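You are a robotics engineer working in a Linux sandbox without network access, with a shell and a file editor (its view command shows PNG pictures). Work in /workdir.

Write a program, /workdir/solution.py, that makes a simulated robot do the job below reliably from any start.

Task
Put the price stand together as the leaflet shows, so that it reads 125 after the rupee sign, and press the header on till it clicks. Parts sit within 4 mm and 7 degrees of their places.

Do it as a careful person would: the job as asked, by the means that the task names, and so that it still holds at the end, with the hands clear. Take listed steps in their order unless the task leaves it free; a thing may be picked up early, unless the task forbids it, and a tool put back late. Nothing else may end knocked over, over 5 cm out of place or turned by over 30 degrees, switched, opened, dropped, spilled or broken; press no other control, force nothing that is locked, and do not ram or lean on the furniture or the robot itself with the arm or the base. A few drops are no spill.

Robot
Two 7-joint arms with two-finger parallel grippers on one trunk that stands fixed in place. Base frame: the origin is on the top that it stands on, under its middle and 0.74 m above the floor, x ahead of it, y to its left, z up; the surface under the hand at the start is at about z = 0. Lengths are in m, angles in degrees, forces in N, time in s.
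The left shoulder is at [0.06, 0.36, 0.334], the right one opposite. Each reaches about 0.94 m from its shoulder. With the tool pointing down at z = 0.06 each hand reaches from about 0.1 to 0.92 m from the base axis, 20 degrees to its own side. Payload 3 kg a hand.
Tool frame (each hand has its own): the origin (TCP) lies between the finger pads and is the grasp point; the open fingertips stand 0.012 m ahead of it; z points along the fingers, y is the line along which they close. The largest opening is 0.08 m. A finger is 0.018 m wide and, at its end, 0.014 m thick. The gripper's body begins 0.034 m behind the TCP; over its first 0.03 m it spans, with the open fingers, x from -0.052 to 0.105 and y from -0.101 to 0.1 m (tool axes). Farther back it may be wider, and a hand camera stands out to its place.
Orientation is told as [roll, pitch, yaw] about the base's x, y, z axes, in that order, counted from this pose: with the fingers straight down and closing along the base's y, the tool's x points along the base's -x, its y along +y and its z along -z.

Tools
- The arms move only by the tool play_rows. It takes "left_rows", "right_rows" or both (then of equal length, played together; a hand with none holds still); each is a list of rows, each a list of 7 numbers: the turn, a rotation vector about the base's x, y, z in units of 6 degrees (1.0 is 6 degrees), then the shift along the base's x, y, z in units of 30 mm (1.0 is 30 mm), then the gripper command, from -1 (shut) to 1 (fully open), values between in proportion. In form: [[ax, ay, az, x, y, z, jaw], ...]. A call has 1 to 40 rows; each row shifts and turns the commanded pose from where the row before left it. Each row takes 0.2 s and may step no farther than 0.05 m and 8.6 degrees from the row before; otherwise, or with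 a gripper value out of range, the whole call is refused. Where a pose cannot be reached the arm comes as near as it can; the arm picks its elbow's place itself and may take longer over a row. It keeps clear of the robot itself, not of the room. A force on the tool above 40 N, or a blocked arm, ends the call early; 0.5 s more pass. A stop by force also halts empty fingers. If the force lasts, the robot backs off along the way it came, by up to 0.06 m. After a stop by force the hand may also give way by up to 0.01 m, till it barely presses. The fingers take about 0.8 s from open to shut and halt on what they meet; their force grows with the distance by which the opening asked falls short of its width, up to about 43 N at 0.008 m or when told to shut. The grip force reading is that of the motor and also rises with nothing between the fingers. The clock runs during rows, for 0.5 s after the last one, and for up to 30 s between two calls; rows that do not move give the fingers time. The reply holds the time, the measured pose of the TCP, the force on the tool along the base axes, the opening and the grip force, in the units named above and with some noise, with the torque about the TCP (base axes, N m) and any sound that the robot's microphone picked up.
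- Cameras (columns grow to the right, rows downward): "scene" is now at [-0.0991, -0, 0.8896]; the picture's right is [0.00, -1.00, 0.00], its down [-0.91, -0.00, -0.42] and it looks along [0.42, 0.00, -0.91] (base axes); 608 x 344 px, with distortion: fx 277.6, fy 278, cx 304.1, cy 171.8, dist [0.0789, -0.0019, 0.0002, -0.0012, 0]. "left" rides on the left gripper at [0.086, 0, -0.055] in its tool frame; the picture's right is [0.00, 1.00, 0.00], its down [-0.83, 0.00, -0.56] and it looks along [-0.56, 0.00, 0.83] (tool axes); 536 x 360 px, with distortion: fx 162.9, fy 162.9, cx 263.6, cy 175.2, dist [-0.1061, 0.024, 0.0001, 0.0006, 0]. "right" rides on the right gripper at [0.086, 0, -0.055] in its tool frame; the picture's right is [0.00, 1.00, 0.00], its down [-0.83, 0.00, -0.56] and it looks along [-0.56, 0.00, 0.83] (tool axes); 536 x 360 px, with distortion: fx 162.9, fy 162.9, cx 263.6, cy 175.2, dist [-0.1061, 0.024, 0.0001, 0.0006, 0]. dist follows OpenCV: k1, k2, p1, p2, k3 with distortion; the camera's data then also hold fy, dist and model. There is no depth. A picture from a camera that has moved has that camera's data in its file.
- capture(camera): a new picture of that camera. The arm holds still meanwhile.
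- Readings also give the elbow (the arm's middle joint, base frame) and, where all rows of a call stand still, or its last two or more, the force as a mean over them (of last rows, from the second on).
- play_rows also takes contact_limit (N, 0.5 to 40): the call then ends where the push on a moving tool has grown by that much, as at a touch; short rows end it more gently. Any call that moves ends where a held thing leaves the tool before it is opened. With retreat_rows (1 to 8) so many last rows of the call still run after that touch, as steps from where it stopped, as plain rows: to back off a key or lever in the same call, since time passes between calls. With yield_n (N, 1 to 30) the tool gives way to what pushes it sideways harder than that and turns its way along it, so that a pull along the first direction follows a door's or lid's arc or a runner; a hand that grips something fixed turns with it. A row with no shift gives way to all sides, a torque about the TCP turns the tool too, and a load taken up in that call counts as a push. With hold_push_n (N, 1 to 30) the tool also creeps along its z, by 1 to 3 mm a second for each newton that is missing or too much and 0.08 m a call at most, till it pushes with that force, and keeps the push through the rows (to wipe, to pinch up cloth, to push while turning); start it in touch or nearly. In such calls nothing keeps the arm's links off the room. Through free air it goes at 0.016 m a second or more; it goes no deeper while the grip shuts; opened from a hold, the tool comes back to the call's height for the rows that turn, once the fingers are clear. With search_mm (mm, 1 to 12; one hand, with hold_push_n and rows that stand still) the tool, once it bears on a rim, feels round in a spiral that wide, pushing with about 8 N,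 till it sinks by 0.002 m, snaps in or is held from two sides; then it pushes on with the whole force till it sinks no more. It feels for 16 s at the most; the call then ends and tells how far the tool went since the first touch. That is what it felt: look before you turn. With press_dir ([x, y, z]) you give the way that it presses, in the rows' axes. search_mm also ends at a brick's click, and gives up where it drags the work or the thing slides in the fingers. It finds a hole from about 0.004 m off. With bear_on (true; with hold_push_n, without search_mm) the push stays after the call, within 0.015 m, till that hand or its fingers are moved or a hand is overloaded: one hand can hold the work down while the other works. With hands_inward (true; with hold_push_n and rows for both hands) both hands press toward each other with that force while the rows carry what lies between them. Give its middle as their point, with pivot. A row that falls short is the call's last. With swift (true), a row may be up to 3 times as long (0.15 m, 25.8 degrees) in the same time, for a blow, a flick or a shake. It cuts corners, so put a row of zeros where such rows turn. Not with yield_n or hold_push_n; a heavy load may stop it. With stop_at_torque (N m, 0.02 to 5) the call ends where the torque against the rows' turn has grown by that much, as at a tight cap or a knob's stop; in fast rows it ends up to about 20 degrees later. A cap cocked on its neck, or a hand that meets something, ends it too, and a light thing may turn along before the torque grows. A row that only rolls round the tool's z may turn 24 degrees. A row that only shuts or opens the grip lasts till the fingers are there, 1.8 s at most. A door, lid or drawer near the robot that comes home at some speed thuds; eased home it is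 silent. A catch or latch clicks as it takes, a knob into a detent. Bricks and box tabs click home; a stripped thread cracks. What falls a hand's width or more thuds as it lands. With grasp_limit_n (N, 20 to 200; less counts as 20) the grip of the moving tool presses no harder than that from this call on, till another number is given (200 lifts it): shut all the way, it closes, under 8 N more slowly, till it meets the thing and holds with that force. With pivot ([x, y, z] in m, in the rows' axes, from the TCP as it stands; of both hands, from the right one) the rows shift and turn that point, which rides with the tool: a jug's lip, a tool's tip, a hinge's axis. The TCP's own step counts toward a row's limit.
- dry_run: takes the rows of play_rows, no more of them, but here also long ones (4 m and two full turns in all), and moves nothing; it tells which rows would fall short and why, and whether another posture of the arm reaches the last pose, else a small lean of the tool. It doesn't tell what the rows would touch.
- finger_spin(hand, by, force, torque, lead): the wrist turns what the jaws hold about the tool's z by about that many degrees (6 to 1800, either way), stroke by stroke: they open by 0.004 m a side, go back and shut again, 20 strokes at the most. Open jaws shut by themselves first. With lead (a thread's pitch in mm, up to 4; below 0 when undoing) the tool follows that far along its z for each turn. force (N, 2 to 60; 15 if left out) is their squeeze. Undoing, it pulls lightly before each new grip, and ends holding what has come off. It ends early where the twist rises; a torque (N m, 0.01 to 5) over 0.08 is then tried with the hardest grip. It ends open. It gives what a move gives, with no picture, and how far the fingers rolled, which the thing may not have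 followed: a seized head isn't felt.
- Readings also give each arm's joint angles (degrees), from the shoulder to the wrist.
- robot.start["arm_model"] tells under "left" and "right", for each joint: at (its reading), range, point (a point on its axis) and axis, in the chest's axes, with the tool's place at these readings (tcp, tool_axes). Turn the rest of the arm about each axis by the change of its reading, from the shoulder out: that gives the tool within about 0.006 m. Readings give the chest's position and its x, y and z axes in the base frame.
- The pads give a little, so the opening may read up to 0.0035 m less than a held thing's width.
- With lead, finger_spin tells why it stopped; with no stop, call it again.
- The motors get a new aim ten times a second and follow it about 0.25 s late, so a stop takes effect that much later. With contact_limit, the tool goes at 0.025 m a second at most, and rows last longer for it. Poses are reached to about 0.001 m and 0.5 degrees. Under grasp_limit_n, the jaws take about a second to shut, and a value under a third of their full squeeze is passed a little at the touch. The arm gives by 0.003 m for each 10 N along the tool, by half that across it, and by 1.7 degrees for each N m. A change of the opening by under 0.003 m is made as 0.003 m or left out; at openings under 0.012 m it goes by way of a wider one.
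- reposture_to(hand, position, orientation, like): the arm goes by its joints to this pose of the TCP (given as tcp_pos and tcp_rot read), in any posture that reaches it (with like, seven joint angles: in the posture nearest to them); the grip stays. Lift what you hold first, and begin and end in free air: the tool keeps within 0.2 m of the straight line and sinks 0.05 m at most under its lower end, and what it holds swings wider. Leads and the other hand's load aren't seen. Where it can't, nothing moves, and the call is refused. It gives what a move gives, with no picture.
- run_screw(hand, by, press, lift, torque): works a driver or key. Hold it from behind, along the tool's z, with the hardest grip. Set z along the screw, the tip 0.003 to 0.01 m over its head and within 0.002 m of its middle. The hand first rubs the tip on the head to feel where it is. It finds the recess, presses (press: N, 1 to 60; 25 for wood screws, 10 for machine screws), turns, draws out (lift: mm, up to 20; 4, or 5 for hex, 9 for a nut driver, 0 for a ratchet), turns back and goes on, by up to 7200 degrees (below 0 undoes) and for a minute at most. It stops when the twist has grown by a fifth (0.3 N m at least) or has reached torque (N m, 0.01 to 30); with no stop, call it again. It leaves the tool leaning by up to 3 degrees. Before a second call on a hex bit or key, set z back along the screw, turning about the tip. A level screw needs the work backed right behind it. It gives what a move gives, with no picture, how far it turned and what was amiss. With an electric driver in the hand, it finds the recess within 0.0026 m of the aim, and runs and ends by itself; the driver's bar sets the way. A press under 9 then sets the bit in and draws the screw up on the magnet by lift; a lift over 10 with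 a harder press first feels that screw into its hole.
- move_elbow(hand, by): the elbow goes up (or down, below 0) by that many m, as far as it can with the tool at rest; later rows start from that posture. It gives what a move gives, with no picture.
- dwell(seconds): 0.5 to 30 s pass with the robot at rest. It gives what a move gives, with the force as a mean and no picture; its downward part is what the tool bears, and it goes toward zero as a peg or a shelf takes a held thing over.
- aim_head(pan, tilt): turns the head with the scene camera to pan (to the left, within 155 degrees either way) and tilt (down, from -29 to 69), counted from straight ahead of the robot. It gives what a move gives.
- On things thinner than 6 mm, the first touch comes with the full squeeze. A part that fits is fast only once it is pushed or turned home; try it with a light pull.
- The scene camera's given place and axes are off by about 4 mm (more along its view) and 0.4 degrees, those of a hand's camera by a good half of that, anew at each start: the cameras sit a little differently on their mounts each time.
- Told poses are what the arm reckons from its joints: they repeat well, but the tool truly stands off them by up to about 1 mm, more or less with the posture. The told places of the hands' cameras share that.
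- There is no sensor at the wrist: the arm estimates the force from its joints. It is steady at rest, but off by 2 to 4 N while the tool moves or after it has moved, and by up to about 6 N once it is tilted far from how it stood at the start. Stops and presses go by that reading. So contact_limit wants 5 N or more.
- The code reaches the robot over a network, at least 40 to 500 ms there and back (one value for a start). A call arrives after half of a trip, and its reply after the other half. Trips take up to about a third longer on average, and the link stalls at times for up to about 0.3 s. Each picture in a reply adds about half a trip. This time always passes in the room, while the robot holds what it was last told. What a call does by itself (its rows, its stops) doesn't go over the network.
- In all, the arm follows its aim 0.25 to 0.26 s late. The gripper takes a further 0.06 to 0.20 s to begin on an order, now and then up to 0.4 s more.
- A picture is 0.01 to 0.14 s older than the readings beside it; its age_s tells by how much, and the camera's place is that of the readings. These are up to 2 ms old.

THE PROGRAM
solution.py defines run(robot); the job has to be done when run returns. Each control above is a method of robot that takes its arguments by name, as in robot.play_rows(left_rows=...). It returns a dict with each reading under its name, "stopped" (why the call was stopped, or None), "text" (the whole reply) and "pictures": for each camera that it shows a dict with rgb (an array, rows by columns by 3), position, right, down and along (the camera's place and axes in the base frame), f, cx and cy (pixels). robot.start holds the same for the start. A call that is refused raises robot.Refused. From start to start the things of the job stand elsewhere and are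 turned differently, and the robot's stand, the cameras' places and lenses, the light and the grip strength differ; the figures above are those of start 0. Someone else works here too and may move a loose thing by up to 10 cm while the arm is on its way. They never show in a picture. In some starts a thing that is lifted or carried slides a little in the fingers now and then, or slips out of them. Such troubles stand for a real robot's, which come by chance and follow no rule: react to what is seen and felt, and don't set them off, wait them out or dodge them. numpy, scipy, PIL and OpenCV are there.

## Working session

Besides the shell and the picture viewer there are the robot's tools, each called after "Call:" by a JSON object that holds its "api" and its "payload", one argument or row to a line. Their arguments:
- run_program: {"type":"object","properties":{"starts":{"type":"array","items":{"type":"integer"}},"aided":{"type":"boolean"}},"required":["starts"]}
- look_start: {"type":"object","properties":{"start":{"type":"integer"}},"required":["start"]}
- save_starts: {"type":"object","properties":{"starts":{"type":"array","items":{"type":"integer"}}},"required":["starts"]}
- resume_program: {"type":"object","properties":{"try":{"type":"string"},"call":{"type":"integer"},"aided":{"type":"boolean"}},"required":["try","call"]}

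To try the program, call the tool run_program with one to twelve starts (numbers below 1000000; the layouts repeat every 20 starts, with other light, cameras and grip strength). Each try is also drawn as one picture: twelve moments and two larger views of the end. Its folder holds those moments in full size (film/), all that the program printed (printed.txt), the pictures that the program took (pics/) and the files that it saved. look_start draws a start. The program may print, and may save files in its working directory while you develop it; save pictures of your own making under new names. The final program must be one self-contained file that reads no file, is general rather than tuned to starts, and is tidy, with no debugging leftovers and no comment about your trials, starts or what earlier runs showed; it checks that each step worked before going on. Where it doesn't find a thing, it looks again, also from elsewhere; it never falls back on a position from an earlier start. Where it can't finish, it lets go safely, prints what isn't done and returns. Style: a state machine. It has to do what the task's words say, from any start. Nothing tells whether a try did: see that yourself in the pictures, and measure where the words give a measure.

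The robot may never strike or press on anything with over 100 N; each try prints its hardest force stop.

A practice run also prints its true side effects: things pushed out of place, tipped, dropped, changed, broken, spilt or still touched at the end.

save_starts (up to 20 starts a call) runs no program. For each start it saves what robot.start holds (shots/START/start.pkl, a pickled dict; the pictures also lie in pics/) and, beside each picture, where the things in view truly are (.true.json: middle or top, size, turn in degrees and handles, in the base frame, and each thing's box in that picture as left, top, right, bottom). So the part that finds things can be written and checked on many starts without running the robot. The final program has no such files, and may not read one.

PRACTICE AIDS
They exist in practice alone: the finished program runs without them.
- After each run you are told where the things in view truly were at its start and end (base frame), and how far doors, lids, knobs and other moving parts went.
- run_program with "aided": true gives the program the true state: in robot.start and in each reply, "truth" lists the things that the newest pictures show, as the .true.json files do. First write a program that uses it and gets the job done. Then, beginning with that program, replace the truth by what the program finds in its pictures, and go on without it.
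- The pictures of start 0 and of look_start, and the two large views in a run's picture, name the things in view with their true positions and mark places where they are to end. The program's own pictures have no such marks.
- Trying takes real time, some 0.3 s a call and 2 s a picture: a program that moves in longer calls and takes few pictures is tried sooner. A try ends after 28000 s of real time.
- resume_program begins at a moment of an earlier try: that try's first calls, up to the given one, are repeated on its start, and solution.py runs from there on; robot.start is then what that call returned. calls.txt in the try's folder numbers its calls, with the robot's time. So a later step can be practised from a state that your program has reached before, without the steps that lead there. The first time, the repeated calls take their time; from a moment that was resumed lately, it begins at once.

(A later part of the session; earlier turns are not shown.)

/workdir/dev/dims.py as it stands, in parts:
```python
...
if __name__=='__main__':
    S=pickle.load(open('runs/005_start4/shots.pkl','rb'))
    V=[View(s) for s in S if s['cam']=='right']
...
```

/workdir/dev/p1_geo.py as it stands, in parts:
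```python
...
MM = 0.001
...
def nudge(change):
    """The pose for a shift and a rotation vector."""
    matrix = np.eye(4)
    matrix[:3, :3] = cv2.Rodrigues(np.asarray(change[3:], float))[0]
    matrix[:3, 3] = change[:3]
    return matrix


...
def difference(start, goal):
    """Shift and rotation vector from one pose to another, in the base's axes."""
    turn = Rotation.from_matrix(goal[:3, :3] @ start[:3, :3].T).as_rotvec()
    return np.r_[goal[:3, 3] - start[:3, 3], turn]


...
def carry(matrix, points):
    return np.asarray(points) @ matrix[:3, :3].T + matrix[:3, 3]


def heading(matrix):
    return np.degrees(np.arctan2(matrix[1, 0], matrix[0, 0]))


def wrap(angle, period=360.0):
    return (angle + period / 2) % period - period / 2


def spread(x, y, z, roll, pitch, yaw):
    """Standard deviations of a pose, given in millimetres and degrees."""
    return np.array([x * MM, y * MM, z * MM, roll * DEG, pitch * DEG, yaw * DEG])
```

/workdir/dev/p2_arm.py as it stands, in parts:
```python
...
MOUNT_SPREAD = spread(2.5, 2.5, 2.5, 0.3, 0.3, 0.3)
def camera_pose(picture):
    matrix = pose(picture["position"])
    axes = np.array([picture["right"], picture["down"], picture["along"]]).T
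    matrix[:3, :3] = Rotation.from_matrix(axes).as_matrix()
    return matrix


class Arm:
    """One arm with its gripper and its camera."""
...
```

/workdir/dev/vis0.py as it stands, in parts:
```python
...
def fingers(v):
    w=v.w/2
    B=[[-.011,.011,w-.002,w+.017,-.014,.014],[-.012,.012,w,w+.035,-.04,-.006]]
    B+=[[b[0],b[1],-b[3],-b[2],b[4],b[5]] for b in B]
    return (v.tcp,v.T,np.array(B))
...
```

View /tmp/a.png

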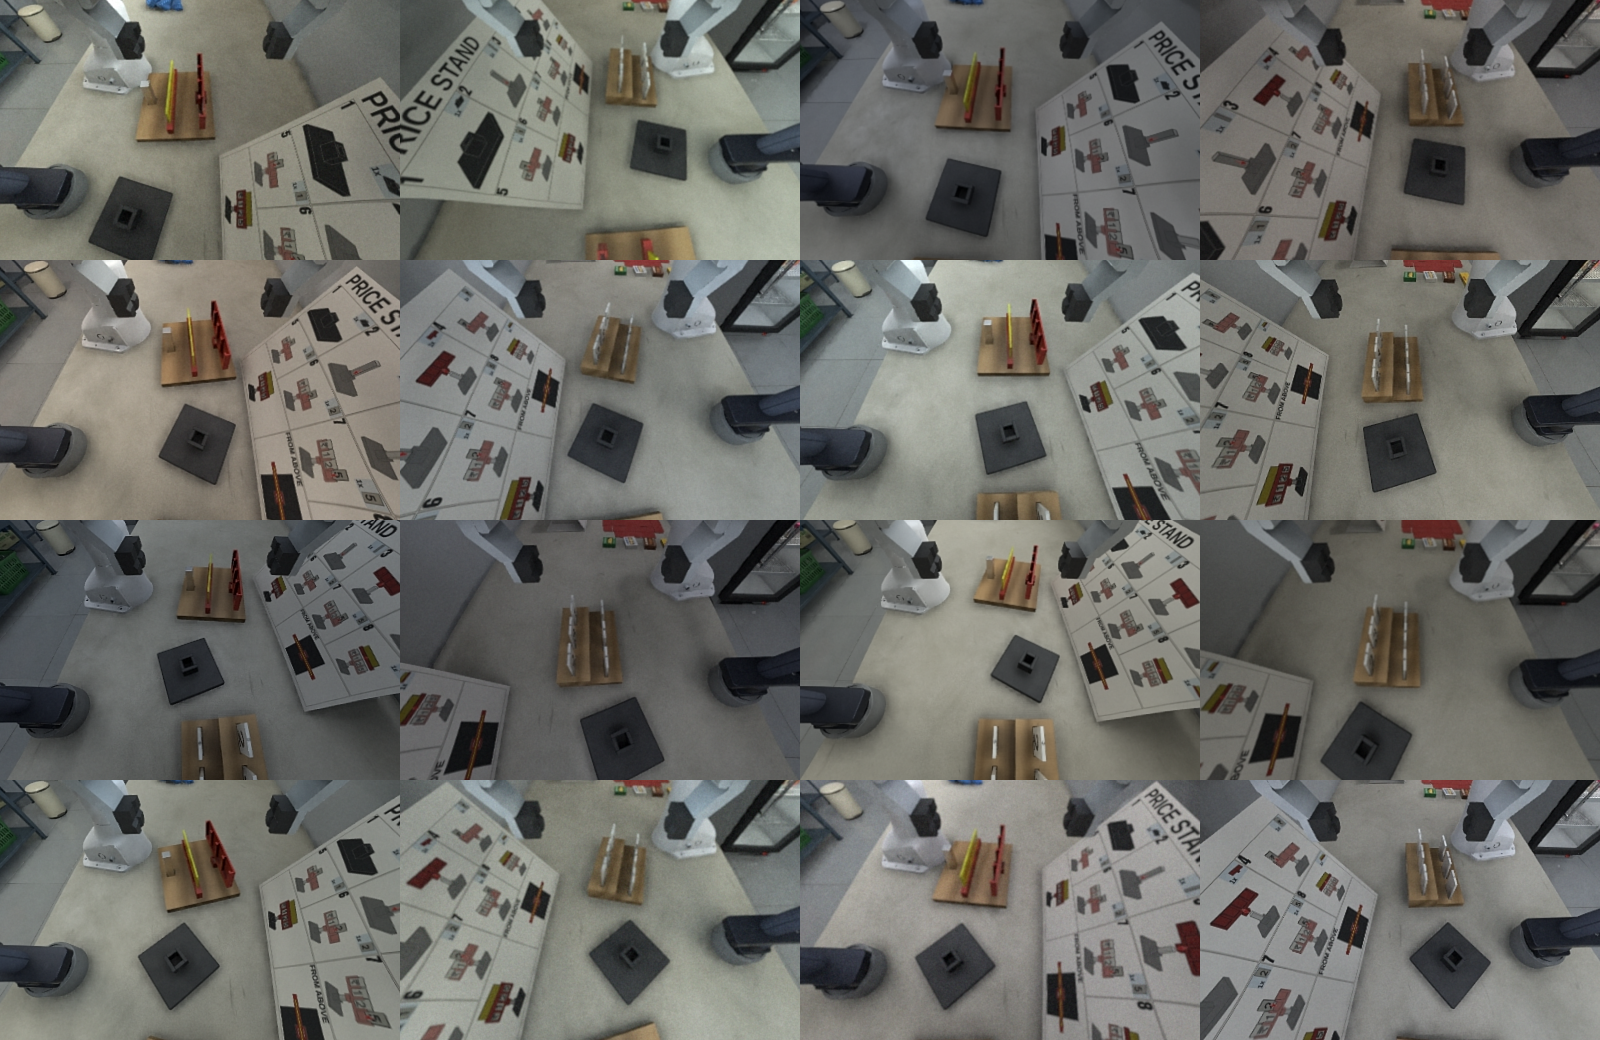

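```bash
cd /workdir; cat > dev/p3_model.py <<'E'
# ---------------------------------------------------------------- the things, as boxes
# A thing's origin is the middle of its underside; its front faces -x. Boxes are in
# millimetres: (x from, x to, y from, y to, z from, z to).

ON_TABLE = spread(15, 15, 1.0, 0.15, 0.15, 5.0)
IN_HOLDER = spread(0.5, 0.5, 0.2, 0.3, 0.4, 0.7)
IN_SOCKET = spread(0.6, 0.6, 0.4, 0.7, 0.7, 3.0)
IN_POCKET = spread(0.6, 0.6, 0.4, 0.3, 1.0, 1.0)
IN_FINGERS = spread(0.3, 0.7, 0.7, 0.6, 0.3, 0.3)


def block(depth, width, bottom, top):
    return [(-depth / 2, depth / 2, -width / 2, width / 2, bottom, top)]


def mirrored(*boxes):
    return list(boxes) + [(a, b, -d, -c, e, f) for a, b, c, d, e, f in boxes]


def socket(outer, bottom, top):
    far, near = outer / 2, 10.8
    return ([(-far, -near, -far, far, bottom, top), (near, far, -far, far, bottom, top)]
            + mirrored((-near, near, near, far, bottom, top)))


class Body:
    """A rigid thing. Its pose is its seat in a parent (a body, an arm or the table) and a fitted error."""

    def __init__(self, name, **boxes_by_colour):
        self.name = name
        self.colours = [colour for colour, boxes in boxes_by_colour.items() for _ in boxes]
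        self.boxes = np.vstack(list(boxes_by_colour.values())).reshape(-1, 3, 2) * MM
        self.height = self.boxes[:, 2, 1].max()
        self.put(None, None, ON_TABLE)

    def put(self, parent, seat, play, pivot=(0, 0, 0)):
        self.parent, self.seat, self.play = parent, seat, play
        self.pivot = pose(pivot)
        self.error = np.zeros(6)

    def chain(self):
        """This body and those that carry it."""
        return [self] + (self.parent.chain() if isinstance(self.parent, Body) else [])

    def known(self):
        return all(body.seat is not None for body in self.chain())

    def held(self):
        return isinstance(self.parent, Arm)

    def in_parent(self):
        return self.seat @ self.pivot @ nudge(self.error) @ inv(self.pivot)

    def pose(self, tool=None):
        if self.held():
            return (self.parent.pose if tool is None else tool) @ self.in_parent()
        return self.in_parent() if self.parent is None else self.parent.pose() @ self.in_parent()


def make_foot():
    return Body("foot", dark=block(124.8, 124.8, 0, 12) + socket(33.2, 12, 46))


def make_stem():
    return Body("stem", metal=block(19.6, 19.6, 0, 85))


def make_frame():
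    plates = [(3.3, 6.8, -99, 99, 20.8, 78), (-6.8, 3.3, -99, 99, 20.8, 28), (-6.8, -3.3, -99, 99, 28, 33)]
    walls = block(6.6, 2.8, 28, 78) + mirrored((-3.3, 3.3, 47.1, 49.9, 28, 78), (-3.3, 3.3, 95.6, 99, 28, 78))
    lips = [(-6.8, -3.3, -5.3, 5.3, 33, 78)] + mirrored((-6.8, -3.3, 43.2, 53.8, 33, 78),
                                                         (-6.8, -3.3, 91.6, 99, 33, 78))
    return Body("frame", red=plates + walls + lips + socket(29.6, 0, 20))


def make_header():
    return Body("header", red=block(13.8, 197.6, 0, 25.3), yellow=block(3.8, 169.7, 25.3, 69.9))


def make_tile(name):
    return Body(name, white=block(4.9, 43.6, 0, 70))


def make_board():
    return Body("parts holder", wood=block(190.4, 220.4, 0, 18))


def make_rack():
    return Body("tile holder", wood=[(-70, 0, -100, 100, 0, 17), (0, 70, -100, 100, 0, 39)])


def make_fingers(opening):
    inner = opening / 2 / MM
    return Body("fingers", robot=mirrored((-10, 10, inner - 0.5, inner + 16, -13, 13),
                                          (-12, 12, inner, inner + 35, -40, -6)))


HAND = Body("hand", robot=[(-52, 33, -101, 101, -130, -34), (33, 105, -28, 28, -100, -34)])

BOARD_SEATS = {"stem": (-0.0683, 0, 0.006), "header": (-0.010, 0, 0.018), "frame": (0.065, 0, 0.018)}
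RACK_SEATS = [(x, y, z) for x, z in ((-0.035, 0.008), (0.035, 0.030)) for y in (0.064, 0.0, -0.064)]
POCKETS = {"rupee": 0.0728, "1": 0.02425, "2": -0.02425, "5": -0.0728}


def cast(origin, rays, solids):
    """What the rays meet first among (pose, boxes) solids: ray length, running box number, face normal."""
    nearest, number, normal = np.full(len(rays), np.inf), np.full(len(rays), -1), np.zeros((len(rays), 3))
    each, first = np.arange(len(rays)), 0
    for place, boxes in solids:
        local = rays @ place[:3, :3] + 1e-12
        cuts = (boxes - carry(inv(place), origin)[:, None])[None] / local[:, None, :, None]
        enters, leaves = np.minimum(cuts[..., 0], cuts[..., 1]), np.maximum(cuts[..., 0], cuts[..., 1])
        length = enters.max(2)
        length[(length > leaves.min(2)) | (length <= 0)] = np.inf
        box = length.argmin(1)
        axis = enters[each, box].argmax(1)
        closer = length[each, box] < nearest
        nearest[closer] = length[each, box][closer]
        number[closer] = first + box[closer]
        normal[closer] = (-np.sign(local[each, axis])[:, None] * place[:3, :3].T[axis])[closer]
        first += len(boxes)
    return nearest, number, normal


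def gap(body, place, other, other_place):
    """The widest slab that parts two bodies along one of their axes; below 0 where they meet."""
    axes = np.vstack([place[:3, :3].T, other_place[:3, :3].T])
    spans = []
    for thing, where in ((body, place), (other, other_place)):
        half = np.diff(thing.boxes, axis=2)[..., 0] / 2
        spans.append((carry(where, thing.boxes.mean(2)) @ axes.T, half @ np.abs(axes @ where[:3, :3]).T))
    (middle, reach), (other_middle, other_reach) = spans
    return (np.abs(middle[:, None] - other_middle) - reach[:, None] - other_reach).max(2).min()


E
cat > dev/p4_vision.py <<'E'
# ---------------------------------------------------------------- seeing

VIEW_SPREAD = spread(0.2, 0.2, 0.2, 0.04, 0.04, 0.04)
CLEAR_ROWS = 0.77   # below this share of a picture the gripper's body fills it


def ramp(values, low, high):
    return np.clip((values - low) / (high - low), 0, 1)


def balanced(rgb):
    """The picture in units of the bright, nearly grey table top."""
    image = cv2.GaussianBlur(rgb.astype(np.float32), (0, 0), 0.6) + 3
    pixels = image[:int(0.6 * len(image)):3, ::3].reshape(-1, 3)
    tint = np.log(pixels / pixels.mean(1, keepdims=True))
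    grey = np.zeros(3)
    for width in (0.25, 0.15, 0.1):
        miss = norm(tint - grey, axis=1)
        plain = pixels[miss <= max(width, np.percentile(miss, 10))]
        white = np.median(plain[plain.sum(1) >= np.median(plain.sum(1))], axis=0)
        grey = np.log(white / white.mean())
    return image / white


class View:
    """A picture of a hand camera, with the pose that the hand had."""

    def __init__(self, arm, picture):
        self.arm, self.fingers = arm, make_fingers(arm.width)
        self.told_tool = camera_pose(picture) @ inv(arm.told_mount)
        self.error = np.zeros(6)
        self.focal = np.array([picture["f"], picture.get("fy", picture["f"])])
        self.centre = np.array([picture["cx"], picture["cy"]])
        self.lens = picture.get("dist", np.zeros(5))
        self.image = balanced(picture["rgb"])
        red, green, blue = np.log(self.image).transpose(2, 0, 1)
        warm, reddish = ramp(red - blue, 0.18, 0.3), ramp(red - green, 0.35, 0.5)
        yellowish = ramp(green - blue, 0.42, 0.55) * (1 - reddish)
        self.masks = {"red": warm * reddish, "yellow": warm * yellowish,
                      "wood": warm * (1 - reddish) * (1 - yellowish),
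                      "dark": ramp(-green, 0.3, 0.6) * ramp(blue - red, -0.12, 0.0),
                      "white": ramp(green, -1.0, -0.7) * (1 - warm)}

    def tool(self):
        return self.told_tool @ nudge(self.error)

    def camera(self):
        return self.tool() @ self.arm.told_mount @ nudge(self.arm.mount_error)

    def project(self, points):
        local = carry(inv(self.camera()), points)
        depth = np.maximum(local[..., 2], 1e-4)
        x, y = local[..., 0] / depth, local[..., 1] / depth
        square = np.minimum(x * x + y * y, 4.0)
        k1, k2, p1, p2, k3 = self.lens
        swell = 1 + square * (k1 + square * (k2 + square * k3))
        return self.centre + self.focal * np.stack([x * swell + 2 * p1 * x * y + p2 * (square + 2 * x * x),
                                                    y * swell + 2 * p2 * x * y + p1 * (square + 2 * y * y)], -1)

    def shows(self, pixels):
        rows, columns = self.image.shape[:2]
        return ((pixels > 6) & (pixels < (columns - 7, CLEAR_ROWS * rows))).all(-1)

    def read(self, pixels, image=None, mode=cv2.INTER_LINEAR):
        """Values at a two-dimensional array of pixels."""
        return cv2.remap(self.image if image is None else image, pixels.astype(np.float32), None, mode,
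                         borderMode=cv2.BORDER_REPLICATE)

    def solids(self, scene):
        return [(body.pose(self.tool()), body.boxes) for body in scene] + [(self.tool(), self.fingers.boxes)]

    def unhidden(self, points, scene):
        """Which of the points the camera has in plain view."""
        eye = self.camera()[:3, 3]
        rays = points.reshape(-1, 3) - eye
        short = (1 - cast(eye, rays, self.solids(scene))[0]) * norm(rays, axis=1)
        return self.shows(self.project(points)) & (short < 0.001).reshape(points.shape[:-1])


class Outline:
    """Points on those edges of a body that a view should show, each with room to both sides."""

    def __init__(self, view, body, scene, room):
        self.view, self.body = view, body
        place, eye = body.pose(view.tool()), view.camera()[:3, 3]
        corners = np.array(list(itertools.product((0, 1), repeat=3)))
        pairs = [(a, b) for a in range(8) for b in range(a) if np.abs(corners[a] - corners[b]).sum() == 1]
        ends = body.boxes[:, np.arange(3), corners][:, pairs].reshape(-1, 2, 3)
        length = np.minimum(norm(np.diff(view.project(carry(place, ends)), axis=1)[:, 0], axis=1), 300)
        count = np.where(length > 4, np.clip((length - 3) / 3, 1, 40), 0).astype(int)
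        edge = np.repeat(np.arange(len(ends)), count)
        order = np.arange(len(edge)) - np.repeat(np.cumsum(count) - count, count)
        share = (1.5 + (order + 0.5) * (length - 3)[edge] / count[edge]) / length[edge]
        along = ends[edge, 1] - ends[edge, 0]
        points = carry(place, ends[edge, 0] + share[:, None] * along)
        keep = view.shows(view.project(points))
        edge, points, along = edge[keep], points[keep], along[keep] @ place[:3, :3].T

        pixels = view.project(points)
        slopes = np.stack([view.project(points + step) - pixels for step in 1e-5 * np.eye(3)], -1) / 1e-5
        across = np.einsum("nij,nj->ni", slopes, along)[:, ::-1] * (-1, 1)
        across /= norm(across, axis=1)[:, None] + 1e-12
        gain = np.einsum("ni,nij->nj", across, slopes)
        one_pixel = gain / (gain ** 2).sum(1)[:, None].clip(1e-9)

        rays = points - eye + np.array([-0.03, 0.03, -room, room])[:, None, None] * one_pixel
        reach, box, normal = cast(eye, rays.reshape(-1, 3), view.solids(scene))
        beyond = (reach.reshape(4, -1)[:2] - 1) * norm(points - eye, axis=1)
        box, normal = box.reshape(4, -1), normal.reshape(4, -1, 3)
        names = [colour for thing in scene + [view.fingers] for colour in thing.colours] + ["table"]
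        colour = np.array(names)[box]
        own = sum(len(thing.boxes) for thing in scene[:scene.index(body)]) + edge // 12
        on_edge = ((box[:2] == own) & (np.abs(beyond) < 0.0006)).any(0) & (beyond > -0.0006).all(0)
        bold = colour[0] != colour[1]
        folded = (normal[0] * normal[1]).sum(1) < 0.5
        alone = ((colour[:2] == colour[2:]) & (np.abs(normal[:2] - normal[2:]).sum(2) < 0.3)).all(0)
        keep = on_edge & (bold | folded) & alone & (colour != "robot").all(0)
        self.edge, self.points, self.pixels = edge[keep], points[keep], pixels[keep]
        self.across, self.gain, self.bold = across[keep], gain[keep], bold[keep]

    def measure(self, reach):
        """How far across the nearest clear edge lies from each point, in pixels, and its contrast."""
        if not len(self.edge):
            return np.zeros(0), np.zeros(0)
        steps = np.arange(-reach - 0.75, reach + 0.8, 0.25)
        line = self.pixels[:, None] + steps[:, None] * self.across[:, None]
        side = (self.across[:, ::-1] * (-1, 1))[:, None]
        profile = sum(self.view.read(line + k * side, mode=cv2.INTER_CUBIC) for k in (-1, 0, 1)) / 3
        slope = norm(profile[:, 4:] - profile[:, :-4], axis=2)
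        before, here, after, steps = slope[:, :-2], slope[:, 1:-1], slope[:, 2:], steps[3:-3]
        merit = np.where((here >= before) & (here > after), here * np.exp(-(steps / reach) ** 2), 0)
        best = np.arange(len(merit)), merit.argmax(1)
        bend = np.minimum(before[best] - 2 * here[best] + after[best], -1e-6)
        offset = steps[best[1]] + np.clip(0.125 * (before[best] - after[best]) / bend, -0.25, 0.25)
        return offset, np.where(merit[best] > 0, here[best], 0)

    def response(self, place):
        """Pixels that the points move across for a small shift and turn of this pose."""
        lever = self.points - place[:3, 3]
        return np.hstack([self.gain @ place[:3, :3], np.cross(lever, self.gain) @ place[:3, :3]])


def fit(views, bodies, scene, reaches=(3, 2, 1.5), learn=True):
    """Move the bodies, the views and the camera's mount till the outlines lie on the pictured edges."""
    arm = views[0].arm
    free = views + bodies
    slot = {thing: slice(6 * k + 6, 6 * k + 12) for k, thing in enumerate(free)}
    spreads = np.concatenate([np.ones(6)] + [VIEW_SPREAD] * len(views) + [body.play for body in bodies])
    prior = np.diag(spreads ** -2)
    prior[:6, :6] = inv(arm.mount_doubt)
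    mount_before = arm.mount_error.copy()
    for reach in reaches:
        slopes, misses, weights = [], [], []
        for view, body in itertools.product(views, bodies):
            outline = Outline(view, body, scene, min(reach, 2.5))
            miss, contrast = outline.measure(reach)
            slope = np.zeros((len(miss), len(prior)))
            slope[:, :6] = -outline.response(view.camera())
            if not body.held():
                slope[:, slot[view]] = -outline.response(view.tool())
            for link in body.chain():
                if link in slot:
                    slope[:, slot[link]] = outline.response(link.pose(view.tool()) @ link.pivot)
            shared = 0.12 ** 2 + (0.1 * MM * norm(outline.gain, axis=1)) ** 2
            variance = 0.25 ** 2 + shared * np.bincount(outline.edge)[outline.edge]
            slopes.append(slope)
            misses.append(miss)
            weights.append(ramp(contrast, 0.03, 0.1) * np.where(outline.bold, 1, 0.5) / variance)
        slope, miss, weight = np.vstack(slopes), np.concatenate(misses), np.concatenate(weights)
        errors = np.concatenate([arm.mount_error - mount_before] + [thing.error for thing in free])
        change = np.zeros(len(prior))
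        for tolerance in np.geomspace(reach, max(0.5, reach / 4), 6):
            trust = weight / (1 + ((slope @ change - miss) / tolerance) ** 2)
            stiffness = slope.T @ (slope * trust[:, None]) + prior
            change = np.linalg.solve(stiffness, slope.T @ (trust * miss) - prior @ errors)
        arm.mount_error = arm.mount_error + change[:6]
        for thing in free:
            thing.error = thing.error + change[slot[thing]]
    if learn:
        arm.mount_doubt = inv(stiffness)[:6, :6] + np.diag((0.03 * MOUNT_SPREAD) ** 2)
    else:
        arm.mount_error = mount_before


def support(views, body, scene):
    """The share of a body's outline that lies on an edge in the pictures."""
    found = [np.zeros(5)]
    for view in views:
        outline = Outline(view, body, scene, 1.5)
        miss, contrast = outline.measure(1.5)
        found.append(((np.abs(miss) < 0.8) & (contrast > 0.04))[outline.bold])
    return np.concatenate(found).mean()


CELL = 0.003
TABLE = np.stack(np.meshgrid(np.arange(-0.05, 0.7, CELL), np.arange(-0.65, 0.75, CELL), [0.0],
                             indexing="ij"), -1)[:, :, 0]


def map_from_above(views, height, value, held):
    """The mean of value(masks) over the views, on a level grid; 0 where none sees it."""
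    total, count = 0, 0
    for view in views:
        points = TABLE + (0, 0, height)
        seen = np.repeat(np.repeat(view.unhidden(points[::3, ::3], held), 3, 0), 3, 1)
        seen = seen[:TABLE.shape[0], :TABLE.shape[1]]
        total = total + seen * view.read(view.project(points), value(view.masks))
        count = count + seen
    return (total / np.maximum(count, 1)).astype(np.float32)


def likely_places(views, body, headings, held):
    """Poses on the table where the colour has the body's size and shape, the best first."""
    colour, size = body.colours[0], body.boxes[:, :2, 1].max(0)
    height = body.boxes[:2, 2, 1].mean() if colour == "wood" else body.boxes[0, 2, 1]
    inside = map_from_above(views, height, lambda m: 2 * m[colour] + m["red"] + m["yellow"] - 1, held)
    around = map_from_above(views, height, lambda m: 2 * m[colour] - 1, held)
    steps = np.arange(-60, 61) * CELL
    grid = np.stack(np.meshgrid(steps, steps, indexing="ij"), -1)
    scores = []
    for angle in headings:
        outside = (np.abs(grid @ pose(yaw=angle)[:2, :2]) - size).max(-1)
        core, band = (outside < 0) & (outside > -0.025), (outside > 0) & (outside < 0.02)
        scores.append(sum(cv2.filter2D(image, -1, (sign * part / part.sum()).astype(np.float32)) / 2
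                          for image, part, sign in ((inside, core, 1), (around, band, -1))))
    best, angle = np.max(scores, 0), np.argmax(scores, 0)
    places = []
    while len(places) < 3 and best.max() > 0.3:
        cell = np.unravel_index(best.argmax(), best.shape)
        places.append(pose(TABLE[cell], headings[angle[cell]]))
        best[norm(TABLE - TABLE[cell], axis=-1) < 0.06] = 0
    return places


E
cat > dev/off.py <<'E'
import sys,pickle,glob,time,types
for f in('p1_geo','p2_arm','p3_model','p4_vision'): exec(open(f'/workdir/dev/{f}.py').read())
np.set_printoptions(precision=2,suppress=True,linewidth=170)
def fake(side,mount):
    a=Arm.__new__(Arm); a.side=side; a.told_mount=mount; a.mount_error=np.zeros(6); a.mount_doubt=np.diag(MOUNT_SPREAD**2); a.width=.08; return a
def things(t): return {x['name']:x for x in (t['things'] if isinstance(t,dict) else t)}
def overlay(v,bodies,scene,sc=2):
    im=(np.clip(v.image/1.3,0,1)**0.8*255).astype(np.uint8); im=cv2.resize(im,None,fx=sc,fy=sc,interpolation=cv2.INTER_CUBIC)
    for b in bodies:
        o=Outline(v,b,scene,1.5); m,c=o.measure(1.5)
        for q,ok in zip((o.pixels+.5)*sc-.5,(np.abs(m)<.6)&(c>.04)): cv2.circle(im,(int(q[0]*16),int(q[1]*16)),10,(0,255,0) if ok else (0,0,255),-1,cv2.LINE_AA,4)
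    return np.ascontiguousarray(im[:290*sc][::-1,::-1])
def sheet(ims,cols,out='/tmp/a.png'):
    H=max(i.shape[0] for i in ims);W=max(i.shape[1] for i in ims)
    ims=[np.pad(i,((0,H-i.shape[0]),(0,W-i.shape[1]),(0,0))) for i in ims]
    while len(ims)%cols: ims.append(ims[0]*0)
    cv2.imwrite(out,np.vstack([np.hstack(ims[i:i+cols]) for i in range(0,len(ims),cols)])[...,::-1])
E
cat > /tmp/t1.py <<'E'
exec(open('/workdir/dev/off.py').read())
ims=[]
for f in sorted(glob.glob('runs/00[89]*/survey.pkl')):
    D=pickle.load(open(f,'rb')); T={}
    for s in D['shots']: T.update(things(s['truth']))
    for side in('right','left'):
        S=[s for s in D['shots'] if s['cam']==side]; a=fake(side,S[0]['mount']); V=[View(a,s['pic']) for s in S]
        t0=time.time()
        foot=make_foot(); roots=[(foot,np.arange(-45,45,3),'price stand foot',90)]; kids=[]
        if side=='right':
            h=make_board(); roots.append((h,np.arange(-39,40,3),'parts holder',360))
            for b in(make_stem(),make_frame(),make_header()): b.put(h,pose(BOARD_SEATS[b.name]),IN_HOLDER); kids.append(b)
        else:
            h=make_rack(); roots.append((h,np.arange(-39,40,3),'tile holder',360))
            for p in RACK_SEATS: b=make_tile('t'); b.put(h,pose(p),IN_HOLDER); kids.append(b)
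        def err(b,n,per): P=b.pose(); return np.r_[(P[:2,3]-T[n]['centre'][:2])*1e3,P[2,3]*1e3,wrap(heading(P)-T[n]['yaw']-90,per)]
        out=f[9:16]+side[0]
        for b,hs,n,per in roots:
            c=likely_places(V,b,hs,[]); b.put(None,c[0],ON_TABLE); out+=' %d %s'%(len(c),err(b,n,per)[[0,1,3]].round())
        t1=time.time(); sc=[foot,h]+kids
        fit(V,sc,sc,(5,3,2,1.5))
        for b,hs,n,per in roots: out+=' '+str(err(b,n,per).round(1))
        print(out,'sup',np.array([support(V,b,sc) for b in sc]),'m',(a.mount_error*[1e3,1e3,1e3,57,57,57]).round(1),np.sqrt(np.diag(a.mount_doubt))[:3]*1e3,'t %.1f %.1f'%(t1-t0,time.time()-t1))
        if len(ims)<4: ims.append(overlay(V[1],sc,sc)[:,130:-130])
sheet(ims,2)
E
python /tmp/t1.py
```

```text
start18r 3 [ 6.  3. -1.] 3 [ 2. -1.  1.] [ 0.1 -0.1 -0.2 -0.6] [ 0.3  1.8 -0.2  0.4] sup [0.97 0.96 0.74 0.83 0.96] m [ 1.1 -0.5 -3.  -0.3  0.3  0.1] [0.69 0.63 0.71] t 0.7 0.4
start18l 3 [ 3. -3. -1.] 3 [ -4. 476.  11.] [ 0.1  0.5  0.3 -0.5] [ -7.3 487.3  -1.3   7.7] sup [0.96 0.75 0.24 0.48 0.06 0.31 0.35 0.45] m [ 0.9  1.2 -6.8  0.4 -0.1  0.1] [0.78 0.85 0.91] t 0.8 0.3
start22r 3 [0. 1. 0.] 3 [ 0. -2.  0.] [-1.4  0.4 -0.2  0. ] [-1.   0.3 -0.3  0.1] sup [0.96 0.96 0.71 0.72 0.92] m [-0.4  0.7 -2.8  0.2  0.1  0.1] [0.66 0.63 0.7 ] t 0.8 0.4
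start22l 3 [0. 4. 0.] 3 [  1. 450.  -2.] [ 0.4  2.1 -1.3 -0.1] [ -0.4 452.4   0.5  -2.2] sup [0.97 0.48 0.16 0.36 0.07 0.2  0.45 0.28] m [ 3.6  1.3 -5.  -0.7 -0.2  0.3] [0.74 0.87 0.91] t 0.8 0.3
start20r 2 [ 2. -1. -1.] 3 [ 2. -3. -1.] [ 1.3  0.2 -0.  -0.2] [ 0.8  0.4  0.1 -0.2] sup [0.98 0.97 0.65 0.68 0.97] m [-1.1  0.3  0.3  0.1  0.   0. ] [0.63 0.64 0.67] t 0.8 0.4
start20l 3 [-1. -4. -1.] 3 [2. 7. 0.] [-0.6  0.1 -0.8 -0.3] [-1.   0.2  0.2 -0.4] sup [0.97 0.95 0.81 0.81 0.68 0.83 0.8  0.79] m [ 1.3  0.7 -3.6  0.1  0.3  0. ] [0.72 0.64 0.68] t 0.8 0.3
start27r 3 [-1. -2.  0.] 3 [ 1. -4.  0.] [-1.5  0.2 -0.4  0.2] [-1.4  0.6  0.1  0. ] sup [0.97 0.98 0.61 0.88 0.91] m [ 0.5  2.7 -0.9 -0.   0.1 -0. ] [0.62 0.67 0.67] t 0.7 0.3
start27l 2 [-1.  1.  0.] 3 [ 0.  5. -1.] [-0.3  0.8 -0.3  0.2] [-0.8  0.3  0.2  0.3] sup [0.97 0.94 0.8  0.82 0.77 0.82 0.83 0.81] m [ 0.2  1.1  0.3 -0.   0.4  0.2] [0.84 0.64 0.69] t 0.7 0.3
start29r 2 [5. 0. 0.] 3 [ 5. -3. -2.] [0.5 1.  0.  0.1] [ 0.2  2.1  0.2 -0.3] sup [0.97 0.97 0.7  0.94 0.92] m [ 2.9 -1.1  0.6 -0.   0.2  0. ] [0.58 0.67 0.67] t 0.7 0.4
start29l 2 [2. 0. 0.] 3 [ 1.  4. -1.] [ 1.6  0.7 -0.5  0. ] [ 1.   0.1 -0.2 -0.2] sup [0.91 0.96 0.82 0.79 0.82 0.82 0.84 0.83] m [-0.4  2.5 -3.2 -0.2  0.4 -0.2] [0.63 0.63 0.67] t 0.7 0.3
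start30r 3 [-3. -2.  0.] 3 [-5. -9.  0.] [-1.1  0.4 -0.1  0.5] [-1.9  1.3 -0.3 -0. ] sup [0.97 0.97 0.82 0.79 0.92] m [-0.3 -0.9 -3.8 -0.3 -0.2 -0.1] [0.56 0.72 0.68] t 0.7 0.4
start30l 3 [0. 4. 0.] 3 [6. 6. 2.] [ 0.3  1.4 -0.5  0.5] [-0.1  1.   0.2  0.3] sup [0.89 0.95 0.84 0.85 0.83 0.85 0.85 0.71] m [-2.3  4.5  1.6 -0.4 -0.1 -0.2] [0.62 0.62 0.68] t 0.7 0.3
start31r 2 [4. 0. 0.] 3 [ 2. -1.  0.] [ 0.2 -0.6 -0.   0.3] [ 0.5  0.5  0.2 -0.5] sup [0.97 0.97 0.77 0.75 0.93] m [ 2.2 -1.3  0.6  0.1  0.3  0. ] [0.64 0.64 0.67] t 0.7 0.4
start31l 2 [1. 0. 0.] 3 [ 1.  8. -1.] [-0.5 -0.3 -0.7  0.3] [-0.5 -0.4  0.4 -0.3] sup [0.97 0.89 0.82 0.8  0.66 0.8  0.84 0.77] m [ 1.9  0.8 -1.8 -0.3  0.1 -0.2] [0.67 0.63 0.68] t 0.7 0.3
start35r 3 [ 4. -2.  1.] 3 [ 0. -2.  0.] [ 1.3 -0.6 -0.  -0.1] [0.7 1.2 0.1 0.1] sup [0.94 0.96 0.8  0.63 0.86] m [ 0.2  0.9  1.  -0.   0.  -0.1] [0.65 0.63 0.68] t 0.7 0.4
start35l 3 [ 4.  1. -2.] 3 [ 0.  6. -2.] [ 0.8 -0.9 -0.2 -0.2] [ 0.3 -0.7  0.1 -0.3] sup [0.96 0.94 0.85 0.82 0.78 0.88 0.86 0.78] m [ 0.1  2.5  1.1 -0.3  0.1 -0. ] [0.67 0.62 0.69] t 0.7 0.3
```

```bash
cd /workdir; cat > /tmp/t2.py <<'E'
exec(open('/workdir/dev/off.py').read())
st=pickle.load(open('shots/4/start.pkl','rb'))
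class R: start=st
a=Arm(R,'left')
S=[s for s in pickle.load(open('runs/005_start4/shots.pkl','rb')) if s['cam']=='left']
V=[View(a,s['pic']) for s in S]
h=make_rack(); h.put(None,pose((.325,-.205,0)),ON_TABLE); K=[]
for p in RACK_SEATS: b=make_tile('t'); b.put(h,pose(p),IN_HOLDER); K.append(b)
fit(V,[h]+K,[h]+K,(5,3,2,1.5))
ys,zs=np.meshgrid(np.arange(22,-22,-.25),np.arange(70,0,-.25))
P=np.stack([ys*0-2.5,ys,zs],-1)*MM
ims=[]
for v in (V[1],V[2],V[3]):
  for b in K:
    W=carry(b.pose(),P); im=(np.clip(v.read(v.project(W),mode=cv2.INTER_CUBIC)/1.2,0,1)*255).astype(np.uint8).copy()
    for y in range(-20,21,10): im[:,int((22-y)*4),2]=255
    for z in range(10,70,10): im[int((70-z)*4),:,2]=255
    ims.append(np.pad(im,((2,2),(2,2),(0,0))))
sheet(ims,6)
E
python /tmp/t2.py
```

```text
(no output)
```

View /tmp/a.png

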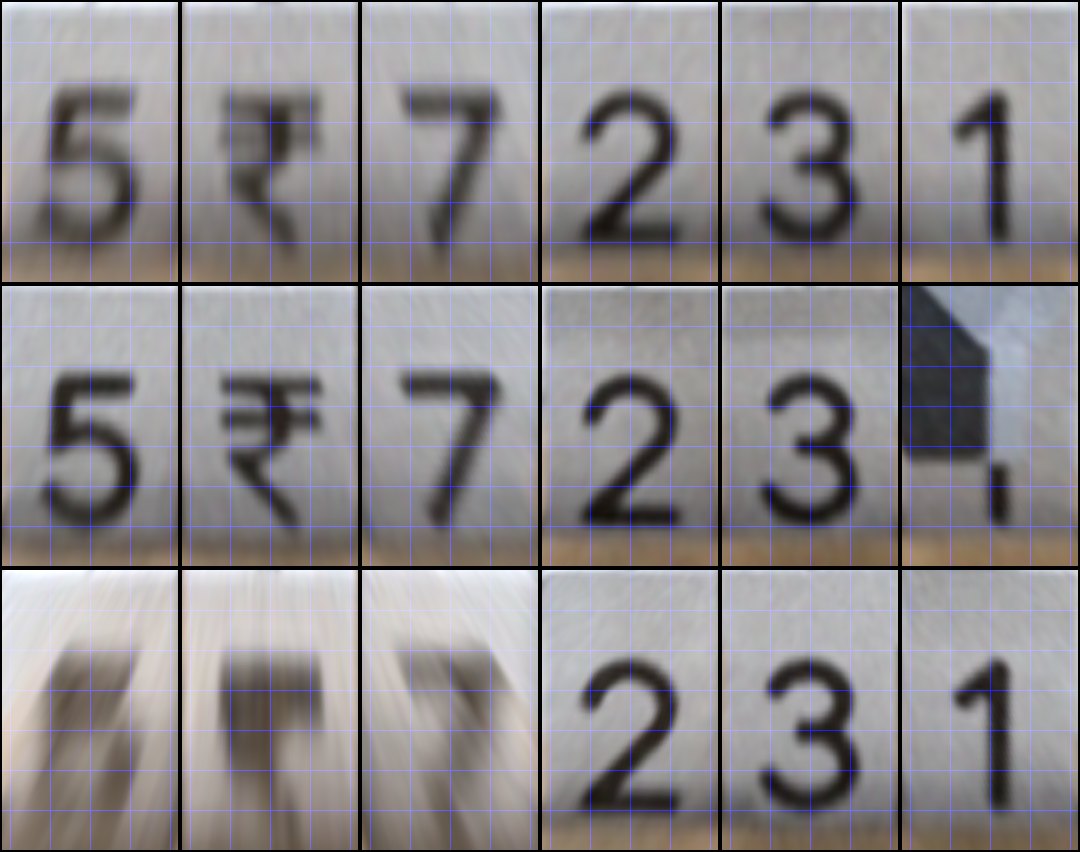

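```bash
cd /workdir; python - <<'E'
s=open('dev/p4_vision.py').read()
s=s.replace('''VIEW_SPREAD = spread(0.2, 0.2, 0.2, 0.04, 0.04, 0.04)
''','''VIEW_SPREAD = spread(0.2, 0.2, 0.2, 0.04, 0.04, 0.04)     # of the told pose, between nearby views
''')
s=s.replace('''    spreads = np.concatenate([np.ones(6)] + [VIEW_SPREAD] * len(views) + [body.play for body in bodies])
''','''    apart = max(norm(difference(view.told_tool, views[-1].told_tool) * (1, 1, 1, 0.1, 0.1, 0.1)) for view in views)
    spreads = np.concatenate([np.ones(6)] + [VIEW_SPREAD * (0.6 + 8 * apart)] * len(views)
                             + [body.play for body in bodies])
''')
s=s.replace('''CELL = 0.003
''','''def scan(views, body, scene, steps):
    """Set the body to that one of the given pose changes at which its outline meets the most edges."""
    changes = np.array(list(itertools.product(*steps)))
    moves = np.tile(np.eye(4), (len(changes), 1, 1))
    moves[:, :3, :3], moves[:, :3, 3] = Rotation.from_rotvec(changes[:, 3:]).as_matrix(), changes[:, :3]
    score, total = np.zeros(len(changes)), 1e-6
    for view, part in itertools.product(views, [thing for thing in scene if body in thing.chain()]):
        outline = Outline(view, part, scene, 1.0)
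        if len(outline.edge):
            keep = slice(None, None, 1 + len(outline.edge) // 120)
            weight = (np.where(outline.bold, 1, 0.4) / np.sqrt(np.bincount(outline.edge)[outline.edge]))[keep]
            hinge = body.pose(view.tool()) @ body.pivot
            places = hinge @ moves @ inv(hinge)
            pixels = view.project(outline.points[keep] @ places[:, :3, :3].transpose(0, 2, 1) + places[:, None, :3, 3])
            across = 0.8 * outline.across[keep]
            contrast = norm(view.read(pixels + across) - view.read(pixels - across), axis=2)
            score += (contrast / (contrast + 0.12)) @ weight
            total += weight.sum()
    penalty = 0.03 * np.minimum(norm((body.error + changes) / body.play, axis=1) / 8, 1)
    body.error = body.error + changes[np.argmax(score / total - penalty)]


def span(reach, step):
    return np.arange(-round(reach / step), round(reach / step) + 1) * step


# The strokes of each sign, in millimetres to the right of the tile's middle and above its underside.
SIGNS = {
    "rupee": [[(-11, 45), (12, 45)], [(-11, 36), (12, 36)],
              [(-4, 45), (2, 43), (3, 36), (1, 30), (-4, 27), (-9, 26), (5, 12)]],
    "1": [[(-7, 37), (2, 46), (2, 12)]],
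    "2": [[(-10, 37), (-7, 43), (0, 46), (7, 43), (10, 37), (7, 30), (-9, 12), (11, 12)]],
    "3": [[(-9, 41), (-5, 45), (0, 46), (6, 44), (9, 38), (6, 32), (-2, 30), (6, 28), (10, 21), (7, 14),
           (0, 12), (-7, 14), (-11, 19)]],
    "5": [[(10, 45), (-7, 45), (-8, 31), (-2, 34), (5, 32), (9, 27), (9, 19), (5, 13), (-1, 11), (-7, 14),
           (-10, 19)]],
    "7": [[(-11, 45), (10, 45), (-3, 12)]],
}


def read_sign(views, tile, scene):
    """How well the tile's front matches each of SIGNS, from -1 to 1, in the view that shows it best."""
    right, up = np.meshgrid(np.arange(-15, 16), np.arange(12, 50))
    face = np.stack([np.full(right.shape, -2.5), -right, up], -1) * MM
    best, scores = 0.0, np.zeros(len(SIGNS))
    for view in views:
        points = carry(tile.pose(view.tool()), face)
        seen, pixels = view.unhidden(points, scene), view.project(points)
        stretch = np.linalg.svd([pixels[19, 16] - pixels[19, 15], pixels[20, 15] - pixels[19, 15]])[1]
        if seen.mean() < 0.7 or stretch[1] * seen.mean() ** 3 <= best:
            continue
        best = stretch[1] * seen.mean() ** 3
        light = view.read(pixels, mode=cv2.INTER_CUBIC).mean(2)
        ink = (1 - light / cv2.blur(cv2.dilate(light, np.ones((5, 15))), (9, 9)))[seen]
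        for k, strokes in enumerate(SIGNS.values()):
            drawn = np.zeros((46, 39), np.float32)
            cv2.polylines(drawn, [np.add(line, (19, -8)).astype(np.int32) for line in strokes], False, 1, 3)
            drawn = cv2.GaussianBlur(drawn, (0, 0), 1.5)
            scores[k] = max(np.corrcoef(drawn[row:row + 38, column:column + 31][seen], ink)[0, 1]
                            for row in range(1, 8) for column in range(2, 7))
    return np.nan_to_num(scores)


CELL = 0.003
''')
open('dev/p4_vision.py','w').write(s)
s=open('dev/p3_model.py').read()
s=s.replace('''HAND = Body("hand", robot=[(-52, 33, -101, 101, -130, -34), (33, 105, -28, 28, -100, -34)])
''','''HAND = Body("hand", robot=[(-33, 33, -101, 101, -130, -34), (-52, 105, -30, 30, -100, -34)])
MAST = Body("mast", robot=block(125, 125, 0, 105) + block(60, 60, 105, 900))
''')
open('dev/p3_model.py','w').write(s)
E
cat > /tmp/t3.py <<'E'
exec(open('/workdir/dev/off.py').read())
ims=[]
MAST.put(None,np.eye(4),ON_TABLE)
for f in sorted(glob.glob('runs/00[89]*/survey.pkl')):
    D=pickle.load(open(f,'rb')); T={}
    for s in D['shots']: T.update(things(s['truth']))
    S=[s for s in D['shots'] if s['cam']=='left']; a=fake('left',S[0]['mount']); V=[View(a,s['pic']) for s in S]
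    h=make_rack(); t=T['tile holder']; h.put(None,pose(t['centre'][:2]+[0],t['yaw']+90),ON_TABLE); K=[]
    for p in RACK_SEATS: b=make_tile('t'); b.put(h,pose(p),IN_HOLDER); K.append(b)
    sc=[h]+K; fit(V,sc,sc)
    M=np.array([read_sign(V,b,sc) for b in K]); print(f[9:16],[(list(SIGNS)[m.argmax()],round(float(m.max()),2),round(float(np.sort(m)[-2]),2)) for m in M])
    if len(ims)<4: ims+=[overlay(V[1],[MAST],[MAST])[:,300:],overlay(V[2],[MAST],[MAST])[:,300:]]
sheet(ims,2)
E
python /tmp/t3.py
```

```text
start18 [('rupee', 0.0, 0.0), ('rupee', 0.0, 0.0), ('rupee', 0.0, 0.0), ('1', 0.54, 0.47), ('3', 0.57, 0.51), ('rupee', 0.47, 0.46)]
start22 [('rupee', 0.0, 0.0), ('rupee', 0.0, 0.0), ('rupee', 0.0, 0.0), ('rupee', 0.0, 0.0), ('rupee', 0.0, 0.0), ('5', 0.39, 0.34)]
start20 [('2', 0.43, 0.43), ('1', 0.52, 0.34), ('5', 0.35, 0.33), ('2', 0.68, 0.56), ('3', 0.72, 0.54), ('1', 0.81, 0.58)]
start27 [('5', 0.6, 0.53), ('1', 0.56, 0.55), ('1', 0.69, 0.62), ('2', 0.84, 0.61), ('3', 0.81, 0.53), ('1', 0.89, 0.53)]
start29 [('5', 0.6, 0.37), ('rupee', 0.6, 0.57), ('1', 0.67, 0.6), ('2', 0.85, 0.63), ('3', 0.8, 0.51), ('1', 0.9, 0.55)]
start30 [('5', 0.6, 0.51), ('1', 0.6, 0.59), ('rupee', 0.62, 0.6), ('2', 0.84, 0.64), ('3', 0.78, 0.53), ('1', 0.91, 0.57)]
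start31 [('rupee', 0.0, 0.0), ('rupee', 0.0, 0.0), ('1', 0.37, 0.33), ('2', 0.59, 0.48), ('3', 0.66, 0.52), ('1', 0.69, 0.6)]
start35 [('rupee', 0.0, 0.0), ('rupee', 0.0, 0.0), ('rupee', 0.0, 0.0), ('rupee', 0.0, 0.0), ('rupee', 0.0, 0.0), ('rupee', 0.0, 0.0)]
```

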